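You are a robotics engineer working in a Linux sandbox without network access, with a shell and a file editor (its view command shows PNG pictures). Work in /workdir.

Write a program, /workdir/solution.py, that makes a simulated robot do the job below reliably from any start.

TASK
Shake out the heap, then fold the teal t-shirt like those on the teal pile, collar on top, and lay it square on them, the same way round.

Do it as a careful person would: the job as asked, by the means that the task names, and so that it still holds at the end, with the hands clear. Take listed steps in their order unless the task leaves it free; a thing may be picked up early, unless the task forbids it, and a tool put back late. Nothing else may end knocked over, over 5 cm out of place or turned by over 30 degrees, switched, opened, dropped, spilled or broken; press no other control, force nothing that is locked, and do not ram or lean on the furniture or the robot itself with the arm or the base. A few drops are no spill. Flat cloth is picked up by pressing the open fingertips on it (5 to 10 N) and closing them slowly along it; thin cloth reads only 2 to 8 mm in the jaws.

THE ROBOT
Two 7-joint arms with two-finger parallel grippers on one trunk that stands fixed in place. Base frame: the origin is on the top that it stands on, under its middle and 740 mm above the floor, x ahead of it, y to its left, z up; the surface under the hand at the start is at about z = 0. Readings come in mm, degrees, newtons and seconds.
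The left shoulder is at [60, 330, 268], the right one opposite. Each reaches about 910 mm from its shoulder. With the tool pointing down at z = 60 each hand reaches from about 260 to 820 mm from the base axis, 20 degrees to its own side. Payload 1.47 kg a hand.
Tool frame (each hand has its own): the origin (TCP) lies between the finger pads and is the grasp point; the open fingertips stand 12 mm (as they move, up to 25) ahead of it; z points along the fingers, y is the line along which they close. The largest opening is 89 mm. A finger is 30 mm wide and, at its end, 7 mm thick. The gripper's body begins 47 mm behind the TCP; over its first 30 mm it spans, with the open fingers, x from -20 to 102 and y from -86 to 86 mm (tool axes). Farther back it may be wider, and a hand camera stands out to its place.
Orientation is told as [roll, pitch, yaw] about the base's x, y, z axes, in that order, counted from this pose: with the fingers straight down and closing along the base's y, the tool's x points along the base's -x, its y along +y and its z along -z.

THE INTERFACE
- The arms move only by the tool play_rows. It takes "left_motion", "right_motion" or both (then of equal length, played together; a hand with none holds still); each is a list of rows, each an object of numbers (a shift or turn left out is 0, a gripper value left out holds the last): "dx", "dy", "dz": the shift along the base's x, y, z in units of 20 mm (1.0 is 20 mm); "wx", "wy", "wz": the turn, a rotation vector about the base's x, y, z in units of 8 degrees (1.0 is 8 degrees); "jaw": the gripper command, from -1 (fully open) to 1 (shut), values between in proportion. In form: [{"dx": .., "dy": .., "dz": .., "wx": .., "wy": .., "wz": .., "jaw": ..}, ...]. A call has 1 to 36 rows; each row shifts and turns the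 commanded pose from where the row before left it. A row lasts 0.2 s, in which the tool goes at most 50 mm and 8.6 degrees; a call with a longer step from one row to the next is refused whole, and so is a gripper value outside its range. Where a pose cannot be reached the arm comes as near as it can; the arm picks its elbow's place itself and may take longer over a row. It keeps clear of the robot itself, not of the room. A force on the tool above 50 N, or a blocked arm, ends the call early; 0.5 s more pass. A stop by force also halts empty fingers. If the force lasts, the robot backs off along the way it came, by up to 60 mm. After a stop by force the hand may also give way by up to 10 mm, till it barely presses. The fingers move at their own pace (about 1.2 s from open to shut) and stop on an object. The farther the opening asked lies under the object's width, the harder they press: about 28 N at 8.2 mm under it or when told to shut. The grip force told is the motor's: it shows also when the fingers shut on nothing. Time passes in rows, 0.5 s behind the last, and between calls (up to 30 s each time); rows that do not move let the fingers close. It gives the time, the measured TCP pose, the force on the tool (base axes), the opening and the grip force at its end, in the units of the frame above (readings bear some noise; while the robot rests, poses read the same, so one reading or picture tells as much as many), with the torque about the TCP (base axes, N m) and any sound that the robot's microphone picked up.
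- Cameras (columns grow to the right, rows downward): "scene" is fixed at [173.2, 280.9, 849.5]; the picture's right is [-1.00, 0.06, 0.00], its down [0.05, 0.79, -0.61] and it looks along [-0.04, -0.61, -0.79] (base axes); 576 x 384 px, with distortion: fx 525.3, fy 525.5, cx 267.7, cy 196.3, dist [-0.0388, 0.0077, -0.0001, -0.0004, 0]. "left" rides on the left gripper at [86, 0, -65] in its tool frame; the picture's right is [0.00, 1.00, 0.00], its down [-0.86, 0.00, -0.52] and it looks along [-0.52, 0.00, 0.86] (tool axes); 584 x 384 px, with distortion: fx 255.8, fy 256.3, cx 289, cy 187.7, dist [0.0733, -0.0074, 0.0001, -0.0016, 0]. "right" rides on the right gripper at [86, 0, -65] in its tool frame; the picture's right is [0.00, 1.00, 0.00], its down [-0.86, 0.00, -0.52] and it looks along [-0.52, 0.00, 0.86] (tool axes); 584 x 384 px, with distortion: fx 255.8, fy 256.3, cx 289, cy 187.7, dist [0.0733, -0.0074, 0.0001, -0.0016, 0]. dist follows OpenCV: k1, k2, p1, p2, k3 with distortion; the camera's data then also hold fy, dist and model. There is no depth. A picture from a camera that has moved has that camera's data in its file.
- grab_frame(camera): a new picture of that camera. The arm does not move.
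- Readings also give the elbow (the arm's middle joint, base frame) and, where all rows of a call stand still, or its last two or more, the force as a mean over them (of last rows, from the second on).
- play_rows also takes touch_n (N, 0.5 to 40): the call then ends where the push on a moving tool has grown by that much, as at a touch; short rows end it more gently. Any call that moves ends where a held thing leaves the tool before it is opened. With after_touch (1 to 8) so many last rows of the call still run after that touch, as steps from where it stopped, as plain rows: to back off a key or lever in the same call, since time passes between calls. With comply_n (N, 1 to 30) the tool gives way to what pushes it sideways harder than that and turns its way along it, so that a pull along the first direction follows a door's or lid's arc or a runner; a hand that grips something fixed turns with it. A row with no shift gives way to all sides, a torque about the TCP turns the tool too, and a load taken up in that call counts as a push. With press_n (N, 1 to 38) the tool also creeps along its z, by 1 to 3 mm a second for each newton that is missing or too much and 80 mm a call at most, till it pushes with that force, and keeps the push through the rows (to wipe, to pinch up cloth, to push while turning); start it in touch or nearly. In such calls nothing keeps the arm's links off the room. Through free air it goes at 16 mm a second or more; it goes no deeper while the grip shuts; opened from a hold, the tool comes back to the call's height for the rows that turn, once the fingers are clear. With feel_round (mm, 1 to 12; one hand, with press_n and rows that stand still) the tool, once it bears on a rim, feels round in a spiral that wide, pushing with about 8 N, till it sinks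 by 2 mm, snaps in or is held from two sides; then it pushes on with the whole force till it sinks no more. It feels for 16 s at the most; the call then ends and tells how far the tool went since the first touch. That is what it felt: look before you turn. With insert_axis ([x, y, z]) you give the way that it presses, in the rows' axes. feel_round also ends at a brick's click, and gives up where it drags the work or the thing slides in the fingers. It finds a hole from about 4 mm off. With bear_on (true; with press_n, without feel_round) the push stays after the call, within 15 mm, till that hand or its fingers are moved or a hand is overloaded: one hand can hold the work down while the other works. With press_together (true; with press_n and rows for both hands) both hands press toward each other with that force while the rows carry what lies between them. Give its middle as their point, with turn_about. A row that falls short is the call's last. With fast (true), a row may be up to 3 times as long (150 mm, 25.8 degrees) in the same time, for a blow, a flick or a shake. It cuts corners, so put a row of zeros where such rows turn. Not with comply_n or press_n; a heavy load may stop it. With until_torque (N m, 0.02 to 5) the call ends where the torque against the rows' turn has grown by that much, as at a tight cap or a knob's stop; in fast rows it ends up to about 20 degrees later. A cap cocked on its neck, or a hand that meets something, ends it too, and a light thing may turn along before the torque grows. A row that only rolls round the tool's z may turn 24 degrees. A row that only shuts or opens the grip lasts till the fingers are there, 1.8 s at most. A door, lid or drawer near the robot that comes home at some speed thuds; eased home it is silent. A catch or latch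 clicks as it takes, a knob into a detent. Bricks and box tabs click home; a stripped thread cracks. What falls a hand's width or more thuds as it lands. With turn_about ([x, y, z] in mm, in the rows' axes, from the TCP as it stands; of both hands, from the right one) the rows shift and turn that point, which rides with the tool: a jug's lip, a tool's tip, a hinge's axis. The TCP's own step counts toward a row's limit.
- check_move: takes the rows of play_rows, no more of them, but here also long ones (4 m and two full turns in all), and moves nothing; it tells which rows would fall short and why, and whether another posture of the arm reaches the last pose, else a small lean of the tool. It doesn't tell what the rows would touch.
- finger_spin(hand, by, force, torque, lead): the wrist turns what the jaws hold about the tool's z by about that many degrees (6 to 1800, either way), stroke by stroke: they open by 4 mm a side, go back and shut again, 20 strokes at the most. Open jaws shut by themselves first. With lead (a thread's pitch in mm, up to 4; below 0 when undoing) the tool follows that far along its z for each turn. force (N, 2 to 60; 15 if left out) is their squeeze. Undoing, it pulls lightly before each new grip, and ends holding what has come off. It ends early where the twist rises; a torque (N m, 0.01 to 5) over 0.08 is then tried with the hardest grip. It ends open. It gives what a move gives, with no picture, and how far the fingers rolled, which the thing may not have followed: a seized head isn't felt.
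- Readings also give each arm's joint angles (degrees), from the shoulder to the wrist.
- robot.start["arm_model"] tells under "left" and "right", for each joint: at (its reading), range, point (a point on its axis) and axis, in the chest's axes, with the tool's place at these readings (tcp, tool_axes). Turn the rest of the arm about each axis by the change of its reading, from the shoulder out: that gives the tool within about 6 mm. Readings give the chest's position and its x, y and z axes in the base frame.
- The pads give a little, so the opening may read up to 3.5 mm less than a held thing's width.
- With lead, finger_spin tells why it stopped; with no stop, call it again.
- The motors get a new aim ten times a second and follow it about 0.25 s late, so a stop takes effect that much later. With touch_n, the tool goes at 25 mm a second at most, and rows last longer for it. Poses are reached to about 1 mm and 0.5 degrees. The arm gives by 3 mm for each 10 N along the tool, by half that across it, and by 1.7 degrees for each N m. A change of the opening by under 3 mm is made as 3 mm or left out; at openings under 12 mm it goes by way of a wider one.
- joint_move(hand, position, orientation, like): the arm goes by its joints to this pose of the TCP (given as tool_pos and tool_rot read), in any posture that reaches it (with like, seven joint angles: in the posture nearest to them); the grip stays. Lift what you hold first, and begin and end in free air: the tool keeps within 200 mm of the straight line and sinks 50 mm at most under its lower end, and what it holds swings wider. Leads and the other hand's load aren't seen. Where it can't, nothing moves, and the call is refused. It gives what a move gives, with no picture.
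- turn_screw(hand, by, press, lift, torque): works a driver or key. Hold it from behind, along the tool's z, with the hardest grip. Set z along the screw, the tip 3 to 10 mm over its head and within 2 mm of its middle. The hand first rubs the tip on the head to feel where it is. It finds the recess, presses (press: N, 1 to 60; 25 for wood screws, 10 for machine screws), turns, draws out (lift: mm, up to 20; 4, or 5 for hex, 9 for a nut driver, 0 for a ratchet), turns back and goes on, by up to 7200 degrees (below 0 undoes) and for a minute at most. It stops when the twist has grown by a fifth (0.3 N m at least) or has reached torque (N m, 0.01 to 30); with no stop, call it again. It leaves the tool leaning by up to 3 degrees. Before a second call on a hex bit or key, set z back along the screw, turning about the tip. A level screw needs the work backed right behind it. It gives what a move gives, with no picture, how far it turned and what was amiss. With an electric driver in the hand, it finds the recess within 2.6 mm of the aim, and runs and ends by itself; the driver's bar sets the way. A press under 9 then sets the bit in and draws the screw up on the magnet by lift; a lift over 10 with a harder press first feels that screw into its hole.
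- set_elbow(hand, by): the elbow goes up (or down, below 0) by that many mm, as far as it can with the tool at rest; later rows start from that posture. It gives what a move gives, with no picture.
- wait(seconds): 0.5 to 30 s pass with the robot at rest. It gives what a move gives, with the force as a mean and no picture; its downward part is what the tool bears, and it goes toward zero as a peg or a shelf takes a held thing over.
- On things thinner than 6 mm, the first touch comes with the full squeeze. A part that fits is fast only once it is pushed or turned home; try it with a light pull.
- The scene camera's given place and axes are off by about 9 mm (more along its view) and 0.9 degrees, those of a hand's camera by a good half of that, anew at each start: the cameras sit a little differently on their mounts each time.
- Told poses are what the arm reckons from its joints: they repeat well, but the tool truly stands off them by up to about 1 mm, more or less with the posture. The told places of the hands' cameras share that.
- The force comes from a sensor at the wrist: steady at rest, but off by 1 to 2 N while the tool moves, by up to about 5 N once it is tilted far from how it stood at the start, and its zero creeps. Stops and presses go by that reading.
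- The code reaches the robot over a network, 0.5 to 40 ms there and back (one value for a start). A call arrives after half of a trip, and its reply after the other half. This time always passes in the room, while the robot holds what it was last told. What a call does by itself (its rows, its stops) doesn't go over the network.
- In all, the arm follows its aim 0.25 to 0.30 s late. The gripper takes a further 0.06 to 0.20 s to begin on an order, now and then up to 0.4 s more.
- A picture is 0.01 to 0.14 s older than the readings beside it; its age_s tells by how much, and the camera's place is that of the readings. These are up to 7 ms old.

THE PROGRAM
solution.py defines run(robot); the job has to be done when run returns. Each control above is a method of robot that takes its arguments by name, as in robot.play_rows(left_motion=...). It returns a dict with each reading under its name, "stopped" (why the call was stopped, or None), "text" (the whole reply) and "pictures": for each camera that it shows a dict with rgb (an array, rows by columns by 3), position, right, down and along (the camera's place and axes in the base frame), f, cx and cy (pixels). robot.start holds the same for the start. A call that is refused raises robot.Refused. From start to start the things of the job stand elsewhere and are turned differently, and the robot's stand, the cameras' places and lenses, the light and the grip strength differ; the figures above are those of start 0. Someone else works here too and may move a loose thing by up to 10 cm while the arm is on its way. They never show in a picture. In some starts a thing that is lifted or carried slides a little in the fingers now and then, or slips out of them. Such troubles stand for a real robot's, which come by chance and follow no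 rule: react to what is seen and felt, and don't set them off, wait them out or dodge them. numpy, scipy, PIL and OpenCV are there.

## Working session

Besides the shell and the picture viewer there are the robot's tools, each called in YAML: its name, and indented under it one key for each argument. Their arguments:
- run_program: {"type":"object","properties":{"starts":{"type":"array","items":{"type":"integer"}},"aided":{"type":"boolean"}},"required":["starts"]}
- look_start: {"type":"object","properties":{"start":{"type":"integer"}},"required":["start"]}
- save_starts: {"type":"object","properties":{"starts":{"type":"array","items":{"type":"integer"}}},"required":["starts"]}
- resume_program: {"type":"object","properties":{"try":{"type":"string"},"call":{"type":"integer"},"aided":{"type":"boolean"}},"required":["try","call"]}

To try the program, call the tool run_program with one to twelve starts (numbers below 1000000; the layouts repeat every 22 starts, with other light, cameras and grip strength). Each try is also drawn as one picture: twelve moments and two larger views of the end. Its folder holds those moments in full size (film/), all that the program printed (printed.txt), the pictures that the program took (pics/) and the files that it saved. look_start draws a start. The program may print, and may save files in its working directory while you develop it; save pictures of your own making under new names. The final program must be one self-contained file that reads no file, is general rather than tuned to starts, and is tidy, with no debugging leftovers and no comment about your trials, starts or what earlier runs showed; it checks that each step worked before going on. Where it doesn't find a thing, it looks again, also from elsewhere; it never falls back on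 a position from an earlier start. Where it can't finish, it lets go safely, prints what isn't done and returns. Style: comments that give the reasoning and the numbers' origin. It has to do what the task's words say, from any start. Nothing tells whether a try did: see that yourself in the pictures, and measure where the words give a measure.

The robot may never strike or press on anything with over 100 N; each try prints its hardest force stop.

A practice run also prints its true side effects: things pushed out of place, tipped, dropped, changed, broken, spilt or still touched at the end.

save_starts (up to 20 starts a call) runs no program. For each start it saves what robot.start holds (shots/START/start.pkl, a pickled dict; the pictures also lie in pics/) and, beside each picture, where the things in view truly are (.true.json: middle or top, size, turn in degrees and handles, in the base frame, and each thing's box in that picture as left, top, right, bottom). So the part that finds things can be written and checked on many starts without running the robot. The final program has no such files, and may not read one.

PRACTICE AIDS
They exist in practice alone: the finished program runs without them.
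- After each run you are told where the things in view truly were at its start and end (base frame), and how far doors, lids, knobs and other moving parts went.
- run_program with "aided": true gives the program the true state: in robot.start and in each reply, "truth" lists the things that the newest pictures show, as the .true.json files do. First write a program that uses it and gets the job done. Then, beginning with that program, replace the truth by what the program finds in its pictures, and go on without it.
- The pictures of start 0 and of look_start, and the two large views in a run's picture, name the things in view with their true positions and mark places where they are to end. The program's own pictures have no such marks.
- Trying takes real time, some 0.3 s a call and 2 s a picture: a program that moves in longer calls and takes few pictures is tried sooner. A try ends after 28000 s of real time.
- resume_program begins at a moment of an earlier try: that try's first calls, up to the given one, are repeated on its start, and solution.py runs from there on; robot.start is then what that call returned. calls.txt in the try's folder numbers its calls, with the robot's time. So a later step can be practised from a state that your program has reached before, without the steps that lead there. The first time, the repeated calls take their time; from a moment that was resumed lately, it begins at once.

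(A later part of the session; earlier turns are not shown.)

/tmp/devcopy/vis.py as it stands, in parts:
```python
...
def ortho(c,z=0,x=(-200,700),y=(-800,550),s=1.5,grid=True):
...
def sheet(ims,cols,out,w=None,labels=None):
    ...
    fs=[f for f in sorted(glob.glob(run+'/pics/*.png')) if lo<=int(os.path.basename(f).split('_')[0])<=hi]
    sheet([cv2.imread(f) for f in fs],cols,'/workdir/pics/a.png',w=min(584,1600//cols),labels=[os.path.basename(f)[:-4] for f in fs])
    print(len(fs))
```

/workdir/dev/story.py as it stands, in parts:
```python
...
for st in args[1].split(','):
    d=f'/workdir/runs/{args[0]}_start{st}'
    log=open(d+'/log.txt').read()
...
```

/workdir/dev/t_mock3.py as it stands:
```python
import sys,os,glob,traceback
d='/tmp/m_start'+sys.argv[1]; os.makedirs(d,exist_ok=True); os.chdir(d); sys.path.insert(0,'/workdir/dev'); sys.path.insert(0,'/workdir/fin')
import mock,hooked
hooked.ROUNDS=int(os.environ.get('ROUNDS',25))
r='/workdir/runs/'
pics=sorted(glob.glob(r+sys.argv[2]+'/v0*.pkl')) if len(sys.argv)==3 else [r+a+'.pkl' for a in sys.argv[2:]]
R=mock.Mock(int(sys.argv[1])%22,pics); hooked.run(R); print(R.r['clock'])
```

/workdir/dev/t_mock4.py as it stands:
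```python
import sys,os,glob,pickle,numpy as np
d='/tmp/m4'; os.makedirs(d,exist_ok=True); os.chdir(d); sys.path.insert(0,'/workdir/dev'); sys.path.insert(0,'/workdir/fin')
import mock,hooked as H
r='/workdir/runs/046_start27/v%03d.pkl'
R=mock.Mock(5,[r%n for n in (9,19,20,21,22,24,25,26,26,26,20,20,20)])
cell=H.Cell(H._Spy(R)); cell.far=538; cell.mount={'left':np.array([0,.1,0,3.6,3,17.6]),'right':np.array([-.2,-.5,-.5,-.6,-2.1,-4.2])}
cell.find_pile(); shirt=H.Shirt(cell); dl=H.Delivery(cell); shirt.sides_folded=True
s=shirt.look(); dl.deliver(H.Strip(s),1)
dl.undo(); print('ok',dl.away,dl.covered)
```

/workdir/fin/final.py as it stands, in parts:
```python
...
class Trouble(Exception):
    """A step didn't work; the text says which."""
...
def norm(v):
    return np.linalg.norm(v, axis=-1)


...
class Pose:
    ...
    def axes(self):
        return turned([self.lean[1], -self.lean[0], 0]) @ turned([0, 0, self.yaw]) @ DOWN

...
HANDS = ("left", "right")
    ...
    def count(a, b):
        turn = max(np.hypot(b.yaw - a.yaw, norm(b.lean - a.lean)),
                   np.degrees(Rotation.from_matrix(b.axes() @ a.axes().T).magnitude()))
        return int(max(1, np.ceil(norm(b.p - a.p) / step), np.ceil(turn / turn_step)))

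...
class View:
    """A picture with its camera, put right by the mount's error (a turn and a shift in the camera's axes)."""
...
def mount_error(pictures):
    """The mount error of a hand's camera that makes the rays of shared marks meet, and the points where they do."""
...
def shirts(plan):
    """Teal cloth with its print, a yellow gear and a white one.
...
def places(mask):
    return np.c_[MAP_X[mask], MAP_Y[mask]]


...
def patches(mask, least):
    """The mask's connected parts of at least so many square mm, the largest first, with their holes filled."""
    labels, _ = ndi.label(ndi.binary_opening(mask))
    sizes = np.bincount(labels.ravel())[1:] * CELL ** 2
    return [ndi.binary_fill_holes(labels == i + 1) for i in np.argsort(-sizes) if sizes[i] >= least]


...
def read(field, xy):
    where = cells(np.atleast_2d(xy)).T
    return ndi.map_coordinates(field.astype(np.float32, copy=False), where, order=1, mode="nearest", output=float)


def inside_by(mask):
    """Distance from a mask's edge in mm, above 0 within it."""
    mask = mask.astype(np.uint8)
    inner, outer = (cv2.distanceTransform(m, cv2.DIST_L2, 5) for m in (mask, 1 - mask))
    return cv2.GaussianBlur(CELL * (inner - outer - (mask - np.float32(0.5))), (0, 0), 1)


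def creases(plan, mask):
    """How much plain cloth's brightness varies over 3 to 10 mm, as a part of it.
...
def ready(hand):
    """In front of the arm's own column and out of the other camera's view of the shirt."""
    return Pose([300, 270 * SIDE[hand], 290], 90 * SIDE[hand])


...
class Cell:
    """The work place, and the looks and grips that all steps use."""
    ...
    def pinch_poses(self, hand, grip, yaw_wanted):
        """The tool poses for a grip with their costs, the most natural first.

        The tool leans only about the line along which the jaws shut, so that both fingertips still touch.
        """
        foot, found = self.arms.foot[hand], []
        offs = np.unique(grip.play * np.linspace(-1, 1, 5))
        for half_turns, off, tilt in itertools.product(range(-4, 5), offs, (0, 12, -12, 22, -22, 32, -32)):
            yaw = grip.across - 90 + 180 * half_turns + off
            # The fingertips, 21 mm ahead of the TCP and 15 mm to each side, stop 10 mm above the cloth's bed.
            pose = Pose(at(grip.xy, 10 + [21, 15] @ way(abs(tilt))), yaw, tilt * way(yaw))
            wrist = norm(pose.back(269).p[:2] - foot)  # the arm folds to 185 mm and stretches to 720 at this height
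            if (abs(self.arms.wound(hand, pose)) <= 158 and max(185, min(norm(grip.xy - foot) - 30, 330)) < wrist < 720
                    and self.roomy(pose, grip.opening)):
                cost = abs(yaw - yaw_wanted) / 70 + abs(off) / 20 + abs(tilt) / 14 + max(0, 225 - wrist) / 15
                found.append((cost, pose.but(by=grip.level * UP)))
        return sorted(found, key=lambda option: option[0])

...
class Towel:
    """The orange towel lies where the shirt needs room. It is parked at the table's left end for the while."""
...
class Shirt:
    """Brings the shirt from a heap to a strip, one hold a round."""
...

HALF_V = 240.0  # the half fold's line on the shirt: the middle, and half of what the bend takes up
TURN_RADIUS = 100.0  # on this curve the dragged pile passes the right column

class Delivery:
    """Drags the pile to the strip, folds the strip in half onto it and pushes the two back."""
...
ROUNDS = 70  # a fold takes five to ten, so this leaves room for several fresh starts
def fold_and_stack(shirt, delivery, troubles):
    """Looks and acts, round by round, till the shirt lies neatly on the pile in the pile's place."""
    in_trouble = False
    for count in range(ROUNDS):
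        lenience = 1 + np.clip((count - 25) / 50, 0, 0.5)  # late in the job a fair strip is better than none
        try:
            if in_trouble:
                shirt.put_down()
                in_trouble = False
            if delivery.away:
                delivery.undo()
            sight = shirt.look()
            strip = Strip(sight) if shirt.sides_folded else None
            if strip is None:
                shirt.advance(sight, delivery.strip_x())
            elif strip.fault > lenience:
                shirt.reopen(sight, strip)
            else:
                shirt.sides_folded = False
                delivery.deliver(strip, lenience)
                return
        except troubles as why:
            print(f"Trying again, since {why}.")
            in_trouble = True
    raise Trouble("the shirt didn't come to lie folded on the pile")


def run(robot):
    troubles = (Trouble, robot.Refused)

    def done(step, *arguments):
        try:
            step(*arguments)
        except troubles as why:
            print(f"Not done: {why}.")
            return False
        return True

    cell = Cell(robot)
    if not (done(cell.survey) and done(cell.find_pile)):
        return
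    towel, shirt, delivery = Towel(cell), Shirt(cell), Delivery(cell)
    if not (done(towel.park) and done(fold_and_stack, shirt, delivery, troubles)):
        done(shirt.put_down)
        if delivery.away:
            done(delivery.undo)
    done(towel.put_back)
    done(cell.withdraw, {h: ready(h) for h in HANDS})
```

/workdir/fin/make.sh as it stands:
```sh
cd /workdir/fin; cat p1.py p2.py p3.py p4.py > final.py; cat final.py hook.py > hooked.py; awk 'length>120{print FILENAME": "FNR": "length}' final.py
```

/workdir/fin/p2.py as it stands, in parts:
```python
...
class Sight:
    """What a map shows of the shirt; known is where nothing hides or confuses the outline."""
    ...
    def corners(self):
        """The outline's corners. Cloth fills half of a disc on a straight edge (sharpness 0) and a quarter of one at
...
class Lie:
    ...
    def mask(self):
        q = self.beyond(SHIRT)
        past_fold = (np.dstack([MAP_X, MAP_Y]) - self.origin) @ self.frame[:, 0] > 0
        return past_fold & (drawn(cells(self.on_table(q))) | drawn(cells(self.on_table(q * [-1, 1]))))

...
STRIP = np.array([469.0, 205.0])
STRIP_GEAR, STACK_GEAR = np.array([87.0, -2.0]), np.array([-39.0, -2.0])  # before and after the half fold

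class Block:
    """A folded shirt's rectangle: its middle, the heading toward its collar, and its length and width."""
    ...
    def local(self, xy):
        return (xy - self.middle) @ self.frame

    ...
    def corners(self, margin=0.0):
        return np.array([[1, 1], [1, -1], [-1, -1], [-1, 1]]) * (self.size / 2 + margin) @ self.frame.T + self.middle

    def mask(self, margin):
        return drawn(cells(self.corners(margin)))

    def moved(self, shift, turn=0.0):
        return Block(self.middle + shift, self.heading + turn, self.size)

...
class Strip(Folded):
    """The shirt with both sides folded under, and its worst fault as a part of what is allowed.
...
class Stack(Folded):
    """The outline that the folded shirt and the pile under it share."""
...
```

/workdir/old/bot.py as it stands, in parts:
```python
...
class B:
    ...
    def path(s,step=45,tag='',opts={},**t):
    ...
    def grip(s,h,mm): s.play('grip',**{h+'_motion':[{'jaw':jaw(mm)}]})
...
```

```bash
cd /workdir/fin; python - <<'EOF'
def sub(f,a,b):
    s=open(f).read(); assert s.count(a)==1,(f,a,s.count(a)); open(f,'w').write(s.replace(a,b))
sub('p4.py','''HALF_V = 240.0  # the half fold's line on the shirt: the middle, and half of what the bend takes up
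''','''HALF_V = 232.0  # the half fold's line: just above the shirt's middle, so that the neck's points don't pass the hem
''')
sub('p2.py','np.array([-39.0, -2.0])','np.array([-45.0, -2.0])')
sub('p3.py','''        foot, found = self.arms.foot[hand], []
''','''        foot, found = self.arms.foot[hand], []
        if norm(grip.xy - foot) < 128:  # the gripper's body would stand against the arm's own column
            return found
''')
s=open('p4.py').read()
i=s.index('def run(robot):')
s=s[:i]+'''def run(robot):
    troubles = (Trouble, robot.Refused)

    def done(what, step, *arguments):
        try:
            step(*arguments)
        except troubles as why:
            print(f"Not done: {what}, since {why}.")
            return False
        return True

    job, cell = "folding the shirt onto the pile", Cell(robot)
    if not (done(job, cell.survey) and done(job, cell.find_pile)):
        return
    towel, shirt, delivery = Towel(cell), Shirt(cell), Delivery(cell)
    if not (done(job, towel.park) and done(job, fold_and_stack, shirt, delivery, troubles)):
        done("putting the shirt down", shirt.put_down)
        if delivery.away:
            done("putting the pile back", delivery.undo)
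    done("putting the towel back", towel.put_back)
    done("taking the hands clear", cell.withdraw, {h: ready(h) for h in HANDS})
'''
s=s.replace('''raise Trouble("the shirt didn't come to lie folded on the pile")''','''raise Trouble(f"it didn't come out neat in {ROUNDS} rounds")''')
open('p4.py','w').write(s)
EOF
sh make.sh; python /workdir/dev/lint.py final.py | grep -v "unused local"; cd /workdir; python dev/t_mock4.py; ROUNDS=8 timeout 300 python dev/t_mock3.py 27 046_start27 | tail -4; grep -n -i "start\|trial\|run\b\|debug\|open(" fin/final.py | grep -v "robot.start\|def run" | cut -c1-150
```

```text
unused globals {'run'}
never read set()
foreign {'start', 'tolist', 'WIDE', 'pleats', 'values', 'check_move', 'STEP', 'update', 'T', 'prod', 'grab_frame', 'astype', 'joint_move', 'ends', 'play_rows', 'expected', 'DEEP', 'max', 'Refused'}
ok False False
Trying again, since the pile doesn't come to lie in line with the shirt.
Not done: folding the shirt onto the pile, since it didn't come out neat in 8 rounds.
Not done: putting the pile back, since the pile isn't seen.
266.4
587:            start = lie.numbers
592:                return np.r_[read(sight.field, points), [0.2, 0.1, 0.1, 0.1, 1.0] * (numbers - start)]
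594:            lie = Lie(*least_squares(miss, start, loss="cauchy", f_scale=scale, x_scale=[1, 4, 4, 4, 1], max_nfev=30).x)
1125:# starts wound back by as much; else the twist would turn the hem up.
1257:        arms, span, start = self.arms, self.arms.span(), self.cell.far - 5
1262:            depth = np.clip(start - 95, min(body + 30, whole), whole)  # rather a bent sleeve than pleats
1264:            end = max(nearest, start - depth - 5)
1265:            pleats = max(0, depth + 5 - (start - end))
1266:            marks = [self.abreast(start, depth + 25), self.abreast(end + 120, pleats + 160, widest=245),
1486:    def reopen(self, sight, strip):
1644:        # The tips run 10 mm over the table. Leaning by 12 degrees, the fingers keep off the shirt on top.
1718:ROUNDS = 70  # a fold takes five to ten, so this leaves room for several fresh starts
1737:                shirt.reopen(sight, strip)/workdir/fin/hooked.py:460: RuntimeWarning: overflow encountered in multiply
  return cv2.GaussianBlur(CELL * (inner - outer - (mask - np.float32(0.5))), (0, 0), 1)
```

```bash
cd /workdir/fin; python - <<'EOF'
def sub(f,a,b):
    s=open(f).read(); assert s.count(a)==1,(f,a,s.count(a)); open(f,'w').write(s.replace(a,b))
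sub('p1.py','''(cv2.distanceTransform(m, cv2.DIST_L2, 5) for m in (mask, 1 - mask))''','''(np.minimum(cv2.distanceTransform(m, cv2.DIST_L2, 5), len(m)) for m in (mask, 1 - mask))''')
sub('p4.py','''# a fold takes five to ten, so this leaves room for several fresh starts''','''# the shortest way to a strip takes six, so this leaves room to begin anew several times''')
EOF
sh make.sh; cd /workdir; python dev/t_mock4.py; ROUNDS=8 timeout 300 python dev/t_mock3.py 27 046_start27 | tail -4; cp fin/final.py solution.py; mkdir -p old/fin_051; cp fin/*.py old/fin_051/
```

```text
ok False False
Trying again, since the pile doesn't come to lie in line with the shirt.
Not done: folding the shirt onto the pile, since it didn't come out neat in 8 rounds.
Not done: putting the pile back, since the pile isn't seen.
266.4
```

run_program:
  starts: [111,114,115,117,118,120,122,127,128,129,130,131]

```text
start 111: the program ran to its end; ended at 419 s after 207 calls; force stops 0; side effects: none; picture: runs/051_start111/film.png
truly, at the start (base frame, mm): teal t-shirt middle [170.0, -102.0, 35.0], its own corners (two of the hem, then the upper outer ends) [[195.0, -163.0, 1.0], [147.0, -112.0, 1.0], [180.0, 5.0, 1.0], [209.0, -78.0, 1.0]], the middle of its top edge [191.0, -87.0, 77.0], 17% lying open; towel middle [387.0, 22.0, 27.0], its own corners [[327.0, 22.0, 1.0], [389.0, -48.0, 19.0], [324.0, 0.0, 50.0], [393.0, 145.0, 1.0]], 22% lying open; winder leaflet middle [585.0, -193.0, 133.0], turned -90.0 degrees; box leaflet middle [585.0, 257.0, 133.0], turned -90.0 degrees; folded teal t-shirt middle [247.0, -537.0, 31.0], turned -95.0 degrees; folded teal t-shirt middle [256.0, -538.0, 10.0], turned -97.0 degrees
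truly, at the end (base frame, mm): teal t-shirt middle [225.0, -529.0, 53.0], its own corners (two of the hem, then the upper outer ends) [[349.0, -477.0, 53.0], [353.0, -579.0, 47.0], [255.0, -488.0, 55.0], [249.0, -576.0, 58.0]], the middle of its top edge [340.0, -537.0, 48.0], 28% lying open; box leaflet middle [585.0, 257.0, 133.0], turned -90.0 degrees; winder leaflet middle [585.0, -193.0, 133.0], turned -90.0 degrees; towel middle [397.0, 33.0, 17.0], its own corners [[348.0, 131.0, 1.0], [380.0, -40.0, 1.0], [355.0, -7.0, 31.0], [411.0, 154.0, 1.0]], 27% lying open; folded teal t-shirt middle [237.0, -536.0, 31.0], turned -91.0 degrees; folded teal t-shirt middle [243.0, -533.0, 10.0], turned -94.0 degrees

start 114: the program ran to its end; ended at 553 s after 263 calls; force stops 0; side effects: none; picture: runs/051_start114/film.png
truly, at the start (base frame, mm): teal t-shirt middle [210.0, -227.0, 36.0], its own corners (two of the hem, then the upper outer ends) [[137.0, -223.0, 3.0], [222.0, -206.0, 20.0], [226.0, -328.0, 1.0], [156.0, -150.0, 1.0]], the middle of its top edge [303.0, -275.0, 3.0], 17% lying open; towel middle [437.0, -129.0, 27.0], its own corners [[377.0, -128.0, 1.0], [439.0, -198.0, 19.0], [374.0, -150.0, 50.0], [443.0, -5.0, 1.0]], 22% lying open; winder leaflet middle [635.0, -343.0, 133.0], turned -90.0 degrees; folded teal t-shirt middle [174.0, -565.0, 31.0], turned -117.0 degrees; folded teal t-shirt middle [184.0, -561.0, 10.0], turned -119.0 degrees; box leaflet middle [635.0, 107.0, 133.0], turned -90.0 degrees
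truly, at the end (base frame, mm): teal t-shirt middle [162.0, -539.0, 53.0], its own corners (two of the hem, then the upper outer ends) [[326.0, -544.0, 36.0], [234.0, -656.0, 47.0], [198.0, -522.0, 60.0], [153.0, -565.0, 47.0]], the middle of its top edge [250.0, -589.0, 47.0], 30% lying open; towel middle [445.0, -112.0, 17.0], its own corners [[405.0, -21.0, 1.0], [406.0, -184.0, 1.0], [407.0, -137.0, 27.0], [466.0, 9.0, 1.0]], 26% lying open; winder leaflet middle [635.0, -343.0, 133.0], turned -90.0 degrees; folded teal t-shirt middle [165.0, -550.0, 31.0], turned -125.0 degrees; box leaflet middle [635.0, 107.0, 133.0], turned -90.0 degrees; folded teal t-shirt middle [165.0, -552.0, 10.0], turned -124.0 degrees

start 115: the program ran to its end; ended at 333 s after 166 calls; force stops 0; side effects: none; picture: runs/051_start115/film.png
truly, at the start (base frame, mm): teal t-shirt middle [192.0, -15.0, 35.0], its own corners (two of the hem, then the upper outer ends) [[167.0, 45.0, 1.0], [215.0, -6.0, 1.0], [182.0, -123.0, 1.0], [153.0, -39.0, 1.0]], the middle of its top edge [171.0, -31.0, 77.0], 17% lying open; winder leaflet middle [635.0, -143.0, 133.0], turned -90.0 degrees; towel middle [437.0, 72.0, 27.0], its own corners [[377.0, 72.0, 1.0], [439.0, 2.0, 19.0], [374.0, 50.0, 50.0], [443.0, 195.0, 1.0]], 22% lying open; folded teal t-shirt middle [280.0, -420.0, 31.0], turned -66.0 degrees; folded teal t-shirt middle [288.0, -411.0, 10.0], turned -68.0 degrees; box leaflet middle [635.0, 307.0, 133.0], turned -90.0 degrees
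truly, at the end (base frame, mm): teal t-shirt middle [262.0, -413.0, 53.0], its own corners (two of the hem, then the upper outer ends) [[340.0, -294.0, 54.0], [393.0, -383.0, 51.0], [259.0, -363.0, 54.0], [296.0, -445.0, 49.0]], the middle of its top edge [360.0, -355.0, 48.0], 29% lying open; folded teal t-shirt middle [270.0, -410.0, 31.0], turned -54.0 degrees; folded teal t-shirt middle [273.0, -401.0, 10.0], turned -57.0 degrees; towel middle [451.0, 83.0, 18.0], its own corners [[346.0, 114.0, 11.0], [422.0, 4.0, 2.0], [426.0, 56.0, 19.0], [455.0, 195.0, 1.0]], 25% lying open; box leaflet middle [635.0, 307.0, 133.0], turned -90.0 degrees; winder leaflet middle [635.0, -143.0, 133.0], turned -90.0 degrees

start 117: the program ran to its end; ended at 1145 s after 529 calls; force stops 0; side effects: none; picture: runs/051_start117/film.png
truly, at the start (base frame, mm): teal t-shirt middle [192.0, -15.0, 35.0], its own corners (two of the hem, then the upper outer ends) [[167.0, 45.0, 1.0], [215.0, -6.0, 1.0], [182.0, -123.0, 1.0], [153.0, -39.0, 1.0]], the middle of its top edge [171.0, -31.0, 77.0], 17% lying open; towel middle [437.0, 72.0, 27.0], its own corners [[377.0, 72.0, 1.0], [439.0, 2.0, 19.0], [374.0, 50.0, 50.0], [443.0, 195.0, 1.0]], 22% lying open; folded teal t-shirt middle [284.0, -363.0, 31.0], turned -85.0 degrees; folded teal t-shirt middle [297.0, -355.0, 10.0], turned -88.0 degrees; winder leaflet middle [635.0, -143.0, 133.0], turned -90.0 degrees; box leaflet middle [635.0, 307.0, 133.0], turned -90.0 degrees
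truly, at the end (base frame, mm): teal t-shirt middle [266.0, -343.0, 53.0], its own corners (two of the hem, then the upper outer ends) [[405.0, -283.0, 48.0], [372.0, -451.0, 49.0], [307.0, -306.0, 73.0], [273.0, -285.0, 51.0]], the middle of its top edge [370.0, -376.0, 47.0], 29% lying open; folded teal t-shirt middle [272.0, -361.0, 31.0], turned -101.0 degrees; folded teal t-shirt middle [277.0, -372.0, 10.0], turned -100.0 degrees; towel middle [445.0, 80.0, 17.0], its own corners [[410.0, 178.0, 1.0], [434.0, -16.0, 7.0], [399.0, 57.0, 37.0], [483.0, 197.0, 1.0]], 25% lying open; box leaflet middle [635.0, 307.0, 133.0], turned -90.0 degrees; winder leaflet middle [635.0, -143.0, 133.0], turned -90.0 degrees
Trying again, since the shirt doesn't lie square on the pile.

start 118: the program ran to its end; ended at 343 s after 173 calls; force stops 0; side effects: none; picture: runs/051_start118/film.png
truly, at the start (base frame, mm): teal t-shirt middle [152.0, -91.0, 36.0], its own corners (two of the hem, then the upper outer ends) [[227.0, -95.0, 2.0], [140.0, -112.0, 20.0], [136.0, 10.0, 1.0], [206.0, -168.0, 1.0]], the middle of its top edge [59.0, -43.0, 3.0], 17% lying open; towel middle [387.0, 22.0, 27.0], its own corners [[327.0, 22.0, 1.0], [389.0, -48.0, 19.0], [324.0, 0.0, 50.0], [393.0, 145.0, 1.0]], 22% lying open; winder leaflet middle [585.0, -193.0, 133.0], turned -90.0 degrees; box leaflet middle [585.0, 257.0, 133.0], turned -90.0 degrees; folded teal t-shirt middle [149.0, -527.0, 31.0], turned -87.0 degrees; folded teal t-shirt middle [159.0, -521.0, 10.0], turned -90.0 degrees
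truly, at the end (base frame, mm): teal t-shirt middle [129.0, -519.0, 52.0], its own corners (two of the hem, then the upper outer ends) [[250.0, -461.0, 51.0], [255.0, -590.0, 54.0], [168.0, -469.0, 57.0], [128.0, -544.0, 46.0]], the middle of its top edge [245.0, -508.0, 49.0], 30% lying open; box leaflet middle [585.0, 257.0, 133.0], turned -90.0 degrees; winder leaflet middle [585.0, -193.0, 133.0], turned -90.0 degrees; towel middle [387.0, 35.0, 18.0], its own corners [[298.0, 104.0, 23.0], [346.0, -54.0, 13.0], [351.0, 8.0, 27.0], [412.0, 129.0, 1.0]], 26% lying open; folded teal t-shirt middle [146.0, -526.0, 31.0], turned -88.0 degrees; folded teal t-shirt middle [152.0, -521.0, 10.0], turned -91.0 degrees

start 120: the program ran to its end; ended at 572 s after 286 calls; force stops 0; side effects: none; picture: runs/051_start120/film.png
truly, at the start (base frame, mm): teal t-shirt middle [120.0, -152.0, 35.0], its own corners (two of the hem, then the upper outer ends) [[144.0, -213.0, 1.0], [97.0, -162.0, 1.0], [130.0, -45.0, 1.0], [159.0, -128.0, 1.0]], the middle of its top edge [141.0, -137.0, 77.0], 17% lying open; winder leaflet middle [535.0, -243.0, 133.0], turned -90.0 degrees; box leaflet middle [535.0, 207.0, 133.0], turned -90.0 degrees; towel middle [337.0, -29.0, 27.0], its own corners [[277.0, -28.0, 1.0], [339.0, -98.0, 19.0], [274.0, -50.0, 50.0], [343.0, 95.0, 1.0]], 22% lying open; folded teal t-shirt middle [109.0, -549.0, 31.0], turned -116.0 degrees; folded teal t-shirt middle [119.0, -544.0, 10.0], turned -119.0 degrees
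truly, at the end (base frame, mm): teal t-shirt middle [90.0, -532.0, 53.0], its own corners (two of the hem, then the upper outer ends) [[233.0, -507.0, 54.0], [208.0, -619.0, 55.0], [116.0, -492.0, 54.0], [98.0, -595.0, 52.0]], the middle of its top edge [194.0, -554.0, 48.0], 28% lying open; winder leaflet middle [535.0, -243.0, 133.0], turned -90.0 degrees; box leaflet middle [535.0, 207.0, 133.0], turned -90.0 degrees; towel middle [330.0, -14.0, 18.0], its own corners [[304.0, 81.0, 1.0], [273.0, -87.0, 13.0], [298.0, -45.0, 38.0], [370.0, 96.0, 1.0]], 27% lying open; folded teal t-shirt middle [104.0, -541.0, 31.0], turned -102.0 degrees; folded teal t-shirt middle [112.0, -542.0, 10.0], turned -106.0 degrees

start 122: the program ran to its end; ended at 936 s after 440 calls; force stops 0; side effects: none; picture: runs/051_start122/film.png
truly, at the start (base frame, mm): teal t-shirt middle [210.0, -227.0, 36.0], its own corners (two of the hem, then the upper outer ends) [[137.0, -223.0, 3.0], [222.0, -206.0, 20.0], [226.0, -328.0, 1.0], [156.0, -150.0, 1.0]], the middle of its top edge [303.0, -275.0, 3.0], 17% lying open; box leaflet middle [635.0, 107.0, 133.0], turned -90.0 degrees; towel middle [437.0, -128.0, 27.0], its own corners [[377.0, -128.0, 1.0], [439.0, -198.0, 19.0], [374.0, -150.0, 50.0], [443.0, -5.0, 1.0]], 22% lying open; winder leaflet middle [635.0, -343.0, 133.0], turned -90.0 degrees; folded teal t-shirt middle [214.0, -569.0, 31.0], turned -81.0 degrees; folded teal t-shirt middle [225.0, -558.0, 10.0], turned -84.0 degrees
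truly, at the end (base frame, mm): teal t-shirt middle [182.0, -548.0, 53.0], its own corners (two of the hem, then the upper outer ends) [[301.0, -467.0, 50.0], [305.0, -582.0, 54.0], [207.0, -482.0, 62.0], [188.0, -542.0, 46.0]], the middle of its top edge [297.0, -537.0, 50.0], 28% lying open; towel middle [439.0, -115.0, 16.0], its own corners [[377.0, -22.0, 2.0], [384.0, -140.0, 2.0], [409.0, -156.0, 22.0], [467.0, -1.0, 1.0]], 27% lying open; winder leaflet middle [635.0, -343.0, 133.0], turned -90.0 degrees; folded teal t-shirt middle [192.0, -550.0, 31.0], turned -79.0 degrees; folded teal t-shirt middle [206.0, -537.0, 10.0], turned -83.0 degrees; box leaflet middle [635.0, 107.0, 133.0], turned -90.0 degrees
Trying again, since the shirt doesn't lie smooth on the pile.

start 127: the program ran to its end; ended at 963 s after 470 calls; force stops 0; side effects: none; picture: runs/051_start127/film.png
truly, at the start (base frame, mm): teal t-shirt middle [210.0, -227.0, 36.0], its own corners (two of the hem, then the upper outer ends) [[137.0, -223.0, 3.0], [222.0, -206.0, 20.0], [226.0, -328.0, 1.0], [156.0, -150.0, 1.0]], the middle of its top edge [303.0, -275.0, 3.0], 17% lying open; box leaflet middle [635.0, 107.0, 133.0], turned -90.0 degrees; towel middle [437.0, -129.0, 27.0], its own corners [[377.0, -128.0, 1.0], [439.0, -198.0, 19.0], [374.0, -150.0, 50.0], [443.0, -5.0, 1.0]], 22% lying open; folded teal t-shirt middle [179.0, -574.0, 31.0], turned -115.0 degrees; folded teal t-shirt middle [189.0, -569.0, 10.0], turned -118.0 degrees; winder leaflet middle [635.0, -343.0, 133.0], turned -90.0 degrees
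truly, at the end (base frame, mm): teal t-shirt middle [173.0, -559.0, 54.0], its own corners (two of the hem, then the upper outer ends) [[310.0, -563.0, 54.0], [239.0, -657.0, 45.0], [228.0, -524.0, 64.0], [174.0, -587.0, 46.0]], the middle of its top edge [269.0, -624.0, 55.0], 29% lying open; towel middle [446.0, -111.0, 16.0], its own corners [[381.0, -30.0, 1.0], [412.0, -179.0, 2.0], [418.0, -160.0, 25.0], [476.0, 7.0, 1.0]], 27% lying open; winder leaflet middle [635.0, -343.0, 133.0], turned -90.0 degrees; folded teal t-shirt middle [187.0, -572.0, 31.0], turned -115.0 degrees; box leaflet middle [635.0, 107.0, 133.0], turned -90.0 degrees; folded teal t-shirt middle [194.0, -567.0, 10.0], turned -119.0 degrees

start 128: the program ran to its end; ended at 798 s after 374 calls; force stops 0; side effects: none; picture: runs/051_start128/film.png
truly, at the start (base frame, mm): teal t-shirt middle [220.0, -152.0, 35.0], its own corners (two of the hem, then the upper outer ends) [[244.0, -213.0, 1.0], [197.0, -162.0, 1.0], [230.0, -45.0, 1.0], [259.0, -128.0, 1.0]], the middle of its top edge [241.0, -137.0, 77.0], 17% lying open; towel middle [437.0, -29.0, 27.0], its own corners [[377.0, -28.0, 1.0], [439.0, -98.0, 19.0], [374.0, -50.0, 50.0], [443.0, 95.0, 1.0]], 22% lying open; winder leaflet middle [635.0, -243.0, 133.0], turned -90.0 degrees; box leaflet middle [635.0, 207.0, 133.0], turned -90.0 degrees; folded teal t-shirt middle [238.0, -542.0, 31.0], turned -120.0 degrees; folded teal t-shirt middle [248.0, -539.0, 10.0], turned -123.0 degrees
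truly, at the end (base frame, mm): teal t-shirt middle [214.0, -496.0, 53.0], its own corners (two of the hem, then the upper outer ends) [[370.0, -481.0, 49.0], [314.0, -599.0, 55.0], [259.0, -463.0, 62.0], [222.0, -467.0, 46.0]], the middle of its top edge [309.0, -535.0, 47.0], 29% lying open; folded teal t-shirt middle [222.0, -517.0, 31.0], turned -118.0 degrees; folded teal t-shirt middle [228.0, -518.0, 10.0], turned -118.0 degrees; winder leaflet middle [635.0, -243.0, 133.0], turned -90.0 degrees; box leaflet middle [635.0, 207.0, 133.0], turned -90.0 degrees; towel middle [439.0, -14.0, 17.0], its own corners [[384.0, 67.0, 1.0], [383.0, -106.0, 13.0], [400.0, -54.0, 30.0], [471.0, 106.0, 1.0]], 27% lying open
Trying again, since the shirt doesn't lie smooth on the pile.

start 129: the program ran to its end; ended at 1799 s after 868 calls; force stops 0; side effects: none; picture: runs/051_start129/film.png
truly, at the start (base frame, mm): teal t-shirt middle [120.0, -152.0, 35.0], its own corners (two of the hem, then the upper outer ends) [[144.0, -213.0, 1.0], [97.0, -162.0, 1.0], [130.0, -45.0, 1.0], [159.0, -128.0, 1.0]], the middle of its top edge [141.0, -137.0, 77.0], 17% lying open; towel middle [337.0, -29.0, 27.0], its own corners [[277.0, -28.0, 1.0], [339.0, -98.0, 19.0], [274.0, -50.0, 50.0], [343.0, 95.0, 1.0]], 22% lying open; box leaflet middle [535.0, 207.0, 133.0], turned -90.0 degrees; winder leaflet middle [535.0, -243.0, 133.0], turned -90.0 degrees; folded teal t-shirt middle [67.0, -551.0, 31.0], turned -85.0 degrees
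truly, at the end (base frame, mm): teal t-shirt middle [67.0, -549.0, 52.0], its own corners (two of the hem, then the upper outer ends) [[173.0, -447.0, 59.0], [208.0, -570.0, 53.0], [78.0, -497.0, 59.0], [90.0, -591.0, 51.0]], the middle of its top edge [175.0, -524.0, 48.0], 29% lying open; winder leaflet middle [535.0, -243.0, 133.0], turned -90.0 degrees; box leaflet middle [535.0, 207.0, 133.0], turned -90.0 degrees; towel middle [338.0, -17.0, 17.0], its own corners [[242.0, 65.0, 1.0], [319.0, -93.0, 10.0], [296.0, -55.0, 27.0], [380.0, 97.0, 1.0]], 27% lying open; folded teal t-shirt middle [80.0, -551.0, 31.0], turned -78.0 degrees; folded teal t-shirt middle [92.0, -538.0, 10.0], turned -81.0 degrees
Trying again, since the arms can't make the half fold.

start 130: the program ran to its end; ended at 1760 s after 858 calls; force stops 0; side effects: none; picture: runs/051_start130/film.png
truly, at the start (base frame, mm): teal t-shirt middle [220.0, -52.0, 35.0], its own corners (two of the hem, then the upper outer ends) [[244.0, -113.0, 1.0], [197.0, -62.0, 1.0], [230.0, 55.0, 1.0], [259.0, -28.0, 1.0]], the middle of its top edge [241.0, -37.0, 77.0], 17% lying open; folded teal t-shirt middle [294.0, -419.0, 31.0], turned -93.0 degrees; folded teal t-shirt middle [303.0, -419.0, 10.0], turned -95.0 degrees; towel middle [437.0, 71.0, 27.0], its own corners [[377.0, 72.0, 1.0], [439.0, 2.0, 19.0], [374.0, 50.0, 50.0], [443.0, 195.0, 1.0]], 22% lying open; winder leaflet middle [635.0, -143.0, 133.0], turned -90.0 degrees; box leaflet middle [635.0, 307.0, 133.0], turned -90.0 degrees
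truly, at the end (base frame, mm): teal t-shirt middle [281.0, -412.0, 54.0], its own corners (two of the hem, then the upper outer ends) [[386.0, -377.0, 45.0], [386.0, -474.0, 45.0], [313.0, -363.0, 55.0], [288.0, -418.0, 52.0]], the middle of its top edge [405.0, -451.0, 48.0], 29% lying open; folded teal t-shirt middle [294.0, -421.0, 31.0], turned -94.0 degrees; folded teal t-shirt middle [302.0, -425.0, 10.0], turned -94.0 degrees; towel middle [434.0, 81.0, 17.0], its own corners [[349.0, 115.0, 16.0], [359.0, -3.0, 11.0], [394.0, 35.0, 20.0], [483.0, 198.0, 1.0]], 26% lying open; box leaflet middle [635.0, 307.0, 133.0], turned -90.0 degrees; winder leaflet middle [635.0, -143.0, 133.0], turned -90.0 degrees
Trying again, since there's no room to lay the shirt down.

start 131: the program ran to its end; ended at 1107 s after 534 calls; force stops 0; side effects: none; picture: runs/051_start131/film.png
truly, at the start (base frame, mm): teal t-shirt middle [202.0, -41.0, 36.0], its own corners (two of the hem, then the upper outer ends) [[277.0, -45.0, 2.0], [190.0, -62.0, 20.0], [186.0, 60.0, 1.0], [256.0, -118.0, 1.0]], the middle of its top edge [109.0, 7.0, 3.0], 17% lying open; towel middle [437.0, 72.0, 27.0], its own corners [[377.0, 72.0, 1.0], [439.0, 2.0, 19.0], [374.0, 50.0, 50.0], [443.0, 195.0, 1.0]], 22% lying open; folded teal t-shirt middle [287.0, -464.0, 31.0], turned -69.0 degrees; folded teal t-shirt middle [295.0, -453.0, 10.0], turned -72.0 degrees; winder leaflet middle [635.0, -143.0, 133.0], turned -90.0 degrees; box leaflet middle [635.0, 307.0, 133.0], turned -90.0 degrees
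truly, at the end (base frame, mm): teal t-shirt middle [254.0, -462.0, 52.0], its own corners (two of the hem, then the upper outer ends) [[342.0, -325.0, 46.0], [397.0, -470.0, 55.0], [248.0, -419.0, 65.0], [248.0, -458.0, 46.0]], the middle of its top edge [342.0, -412.0, 47.0], 31% lying open; folded teal t-shirt middle [274.0, -453.0, 10.0], turned -69.0 degrees; towel middle [438.0, 81.0, 19.0], its own corners [[375.0, 162.0, 1.0], [375.0, 68.0, 1.0], [394.0, 56.0, 33.0], [471.0, 201.0, 1.0]], 23% lying open; box leaflet middle [635.0, 307.0, 133.0], turned -90.0 degrees; winder leaflet middle [635.0, -143.0, 133.0], turned -90.0 degrees
Trying again, since the shirt doesn't lie square on the pile.
```

```bash
cd /workdir; ls runs/051_start114 runs/051_start114/pics | head -90; cat runs/051_start114/pics/$(ls runs/051_start114/pics | grep json | tail -1)
```

```text
runs/051_start114:
calls.txt
film
film.png
pics
printed.txt
solution.py

runs/051_start114/pics:
000_left.json
000_left.png
000_right.json
000_right.png
000_scene.json
000_scene.png
004_left.json
004_left.png
006_left.json
006_left.png
009_left.json
009_left.png
011_left.json
011_left.png
015_right.json
015_right.png
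017_right.json
017_right.png
020_right.json
020_right.png
022_right.json
022_right.png
026_right.json
026_right.png
031_left.json
031_left.png
042_left.json
042_left.png
047_left.json
047_left.png
063_right.json
063_right.png
080_left.json
080_left.png
098_left.json
098_left.png
117_right.json
117_right.png
132_right.json
132_right.png
152_left.json
152_left.png
168_left.json
168_left.png
184_left.json
184_left.png
197_left.json
197_left.png
202_right.json
202_right.png
212_right.json
212_right.png
229_right.json
229_right.png
238_right.json
238_right.png
246_right.json
246_right.png
255_right.json
255_right.png
264_right.json
264_right.png
272_right.json
272_right.png
281_right.json
281_right.png
289_right.json
289_right.png
291_right.json
291_right.png
295_left.json
295_left.png
303_left.json
303_left.png
{"position": [279.2, 128.9, 629.7], "right": [-1.0, -0.0, -0.0005], "down": [0.0, 1.0, 0.0089], "along": [0.0005, 0.0089, -1.0], "f": 255.8, "cx": 289.0, "cy": 187.7, "fy": 256.3, "dist": [0.0733, -0.0074, 0.0001, -0.0016, 0], "model": "radial", "age_s": 0.029}
```

```bash
cd /workdir; cat > dev/unaided.py <<'EOF'
"""Helpers to look at the pictures of a run of the final file."""
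import sys,glob,json,os,pickle,cv2,numpy as np
sys.path.insert(0,'/workdir/dev'); sys.path.insert(0,'/workdir/fin')
import vis, final as F
def load(f):
    c=json.load(open(f[:-4]+'.json')); c['rgb']=cv2.imread(f)[...,::-1].copy(); return c
def pics(d): return sorted(glob.glob(d+'/pics/*.png'),key=lambda f:int(os.path.basename(f).split('_')[0]))
def mounts(d):
    if os.path.exists(d+'/mount.pkl'): return pickle.load(open(d+'/mount.pkl','rb'))
    m={};pts=[]
    for h in F.HANDS:
        m[h],p=F.mount_error([load(f) for f in pics(d) if h in os.path.basename(f)][:5]); pts.append(p)
    x,_,z=np.vstack(pts).T; m['far']=np.median((x-F.SLOPE*z)[(z>15)&(z<270)&(x>380)])
    pickle.dump(m,open(d+'/mount.pkl','wb')); return m
def view(d,f):
    c=load(f); V=F.View(c,mounts(d)['left' if 'left' in os.path.basename(f) else 'right'])
    return V,dict(c,position=V.eye,right=V.axes[0],down=V.axes[1],along=V.axes[2])
EOF
cat > dev/ends.py <<'EOF'
from unaided import *
run=sys.argv[1]; T=json.load(open(f'/workdir/dev/end{run}.json')); ims=[];lab=[];s=0.8
np.set_printoptions(suppress=True,precision=0,legacy='1.25',linewidth=200)
for st,(px,py,yaw,hem,neck) in T.items():
    d=f'/workdir/runs/{run}_start{st}'; f=[f for f in pics(d) if 'right' in os.path.basename(f)][-1]
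    V,c=view(d,f); X=(px-175,px+175); Y=(py-175,py+175)
    im=vis.ortho(c,53,X,Y,s,False); im=np.clip(255*(im/max(60,np.percentile(im,85)*.9))**.9,0,255).astype(np.uint8)
    P=lambda p:(int((Y[1]-p[1])/s),int((X[1]-p[0])/s)); B=F.Block([px,py],yaw+90)
    for size,col in(([222,197],(0,255,255)),([244,215],(0,128,255))):
        cv2.polylines(im,[np.array([P(p) for p in F.Block([px,py],yaw+90,size).corners()])],True,col,1)
    for k,p in enumerate(hem+[neck]): cv2.circle(im,P(p),4,[(0,0,255),(0,0,255),(0,255,255)][k],1)
    plan=V.plan(F.PILE_TOP+8); m=min(F.patches(F.shirts(plan),20000),key=lambda m:F.norm(F.places(m).mean(0)-B.middle)); S=F.Stack(plan,m,B)
    print(st,'stack',S.size,'at',B.local(S.middle),'turn',round(S.heading-B.heading,1),'out',round(S.sticks_out),'fill',round(S.filled,3),'gear',S.gear,'creases',round(S.creases,3),'| hem',B.local(np.array(hem)).ravel(),'neck',B.local(np.array(neck)))
    ims.append(im[:436,:436]); lab.append(f'{run}:{st}')
vis.sheet(ims,4,'/workdir/pics/a.png',labels=lab)
EOF
cat > dev/end051.json <<'EOF'
{"111":[237,-536,-91,[[349,-477],[353,-579]],[340,-537]],
"114":[165,-550,-125,[[326,-544],[234,-656]],[250,-589]],
"115":[270,-410,-54,[[340,-294],[393,-383]],[360,-355]],
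"117":[272,-361,-101,[[405,-283],[372,-451]],[370,-376]],
"118":[146,-526,-88,[[250,-461],[255,-590]],[245,-508]],
"120":[104,-541,-102,[[233,-507],[208,-619]],[194,-554]],
"122":[192,-550,-79,[[301,-467],[305,-582]],[297,-537]],
"127":[187,-572,-115,[[310,-563],[239,-657]],[269,-624]],
"128":[222,-517,-118,[[370,-481],[314,-599]],[309,-535]],
"129":[80,-551,-78,[[173,-447],[208,-570]],[175,-524]],
"130":[294,-421,-94,[[386,-377],[386,-474]],[405,-451]],
"131":[266,-463,-67,[[342,-325],[397,-470]],[342,-412]]}
EOF
cd dev; python ends.py 051
```

```text
111 stack [231. 206.] at [-7.  4.] turn 1.0 out 7 fill 1.002 gear [-45.  12.] creases 0.028 | hem [111.  61. 117. -41.] neck [103.   1.]
114 stack [240. 214.] at [2. 4.] turn -1.5 out 5 fill 1.0 gear [-49.   1.] creases 0.029 | hem [128.  97. 117. -47.] neck [92. 17.]
115 stack [237. 210.] at [-0.  3.] turn -3.5 out 5 fill 0.995 gear [-51.   7.] creases 0.028 | hem [125.  53. 115. -50.] neck [105.  -8.]
117 stack [234. 214.] at [-3.  8.] turn -3.5 out 6 fill 0.998 gear [-45. -15.] creases 0.028 | hem [116. 102. 115. -69.] neck [99.  4.]
118 stack [237. 219.] at [-8.  5.] turn -1.0 out 5 fill 0.992 gear [-50.   1.] creases 0.028 | hem [106.  61. 107. -68.] neck [100.  15.]
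120 stack [245. 206.] at [-7.  5.] turn -1.5 out 6 fill 0.985 gear [-51.   8.] creases 0.027 | hem [119.  60. 118. -55.] neck [91.  6.]
122 stack [240. 208.] at [-2.  2.] turn -2.5 out 4 fill 1.0 gear [-50.  -6.] creases 0.028 | hem [123.  61. 105. -53.] neck [106.  -7.]
127 stack [235. 212.] at [-11.   1.] turn -4.0 out 4 fill 0.997 gear [-47.  -7.] creases 0.022 | hem [108.  60.  83. -55.] neck [ 96. -12.]
128 stack [239. 210.] at [-4.  9.] turn -0.5 out 5 fill 0.995 gear [-48.  10.] creases 0.035 | hem [114. 101. 120. -29.] neck [85. 25.]
129 stack [245. 211.] at [-4.  3.] turn -1.0 out 6 fill 0.994 gear [-51.   4.] creases 0.021 | hem [113.  82. 121. -45.] neck [99.  7.]
130 stack [232. 219.] at [-5.  4.] turn 0.5 out 9 fill 0.989 gear [-47. -12.] creases 0.03 | hem [ 89.  50.  95. -46.] neck [113. -22.]
131 stack [241. 218.] at [0. 4.] turn -0.5 out 6 fill 0.994 gear [-50.   0.] creases 0.027 | hem [124.  97. 118. -58.] neck [90. 17.]
```

View /workdir/pics/a.png

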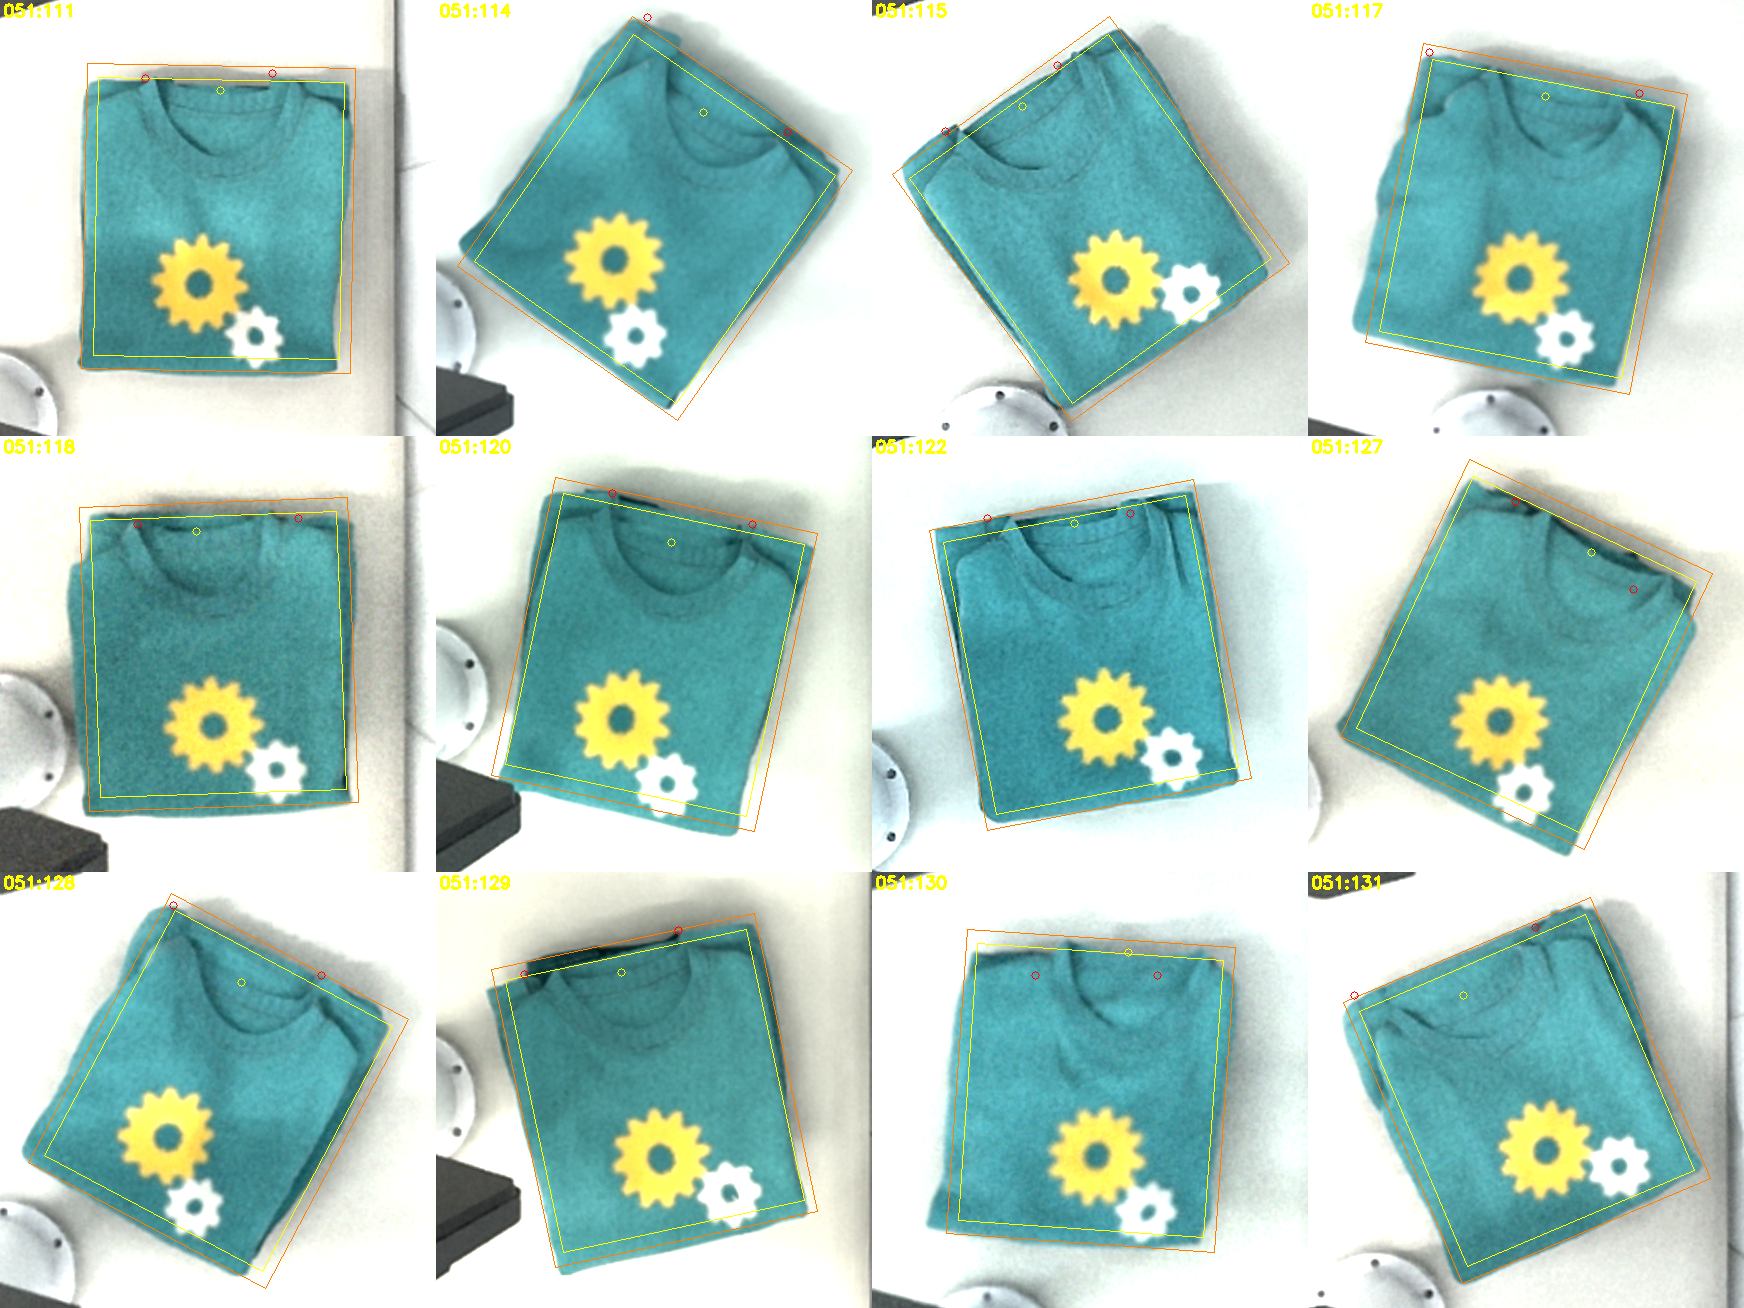

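```bash
cd /workdir/dev; cat > ustory.py <<'EOF'
from unaided import *
args=sys.argv[1:]
def opt(k,d):
    if k in args:
        i=args.index(k); v=args[i+1]; del args[i:i+2]; return v
    return d
s=float(opt('-s',3)); cols=int(opt('-c',8)); first=int(opt('-f',0)); last=int(opt('-l',9999)); X=(-20,560); Y=(-350,370)
ims=[];lab=[]
for st in args[1].split(','):
    d=f'/workdir/runs/{args[0]}_start{st}'; far=mounts(d)['far']; k=0
    for f in pics(d)[14:-2]:
        V,c=view(d,f); n=int(os.path.basename(f).split('_')[0])
        if V.eye[2]<560: continue
        k+=1
        if not first<=n<=last: continue
        im=vis.ortho(c,5,X,Y,s,False); im=np.clip(255*(im/max(60,np.percentile(im,85)*1.1))**.7,0,255).astype(np.uint8)
        plan=V.plan(5.0); shown=(F.MAP_X<far+12)&(F.MAP_Y>-260)&(plan.sum(2)>0); m=F.patches(F.shirts(plan*shown[...,None]),6000); t=''
        if m and abs(V.eye[1]-229)<15:
            sg=F.Sight(plan,m[0],shown); S=F.Strip(sg); body=F.creases(plan,sg.mask&S.moved(S.frame@[125,0]).mask(40))
            print(st,n,'round',k,'size',S.size.round(),'gear',S.gear.round(),'out',round(S.sticks_out),'fill',round(S.filled,3),'body',round(body,3),'curl',round(S.curl,2),'fault',round(S.fault,2)); t=f'S{S.fault:.2f}'
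        ims.append(im); lab.append(f'{st}:{n} {t}')
    print(st,'rounds',k)
    while len(ims)%cols: ims.append(np.zeros_like(ims[0])); lab.append('')
vis.sheet(ims,cols,'/workdir/pics/a.png',labels=lab)
EOF
python ustory.py 051 130
```

```text
130 259 round 14 size [459. 196.] gear [89. 10.] out 20 fill 0.996 body 0.033 curl 1.04 fault 1.16
130 331 round 19 size [467. 202.] gear [ 88. -13.] out 8 fill 0.991 body 0.035 curl 0.46 fault 1.21
130 372 round 22 size [464. 218.] gear [ 92. -39.] out 11 fill 0.986 body 0.034 curl 0.42 fault 1.32
130 846 round 54 size [474. 210.] gear [ 78. -15.] out 9 fill 0.994 body 0.025 curl 0.46 fault 0.86
130 rounds 54
```

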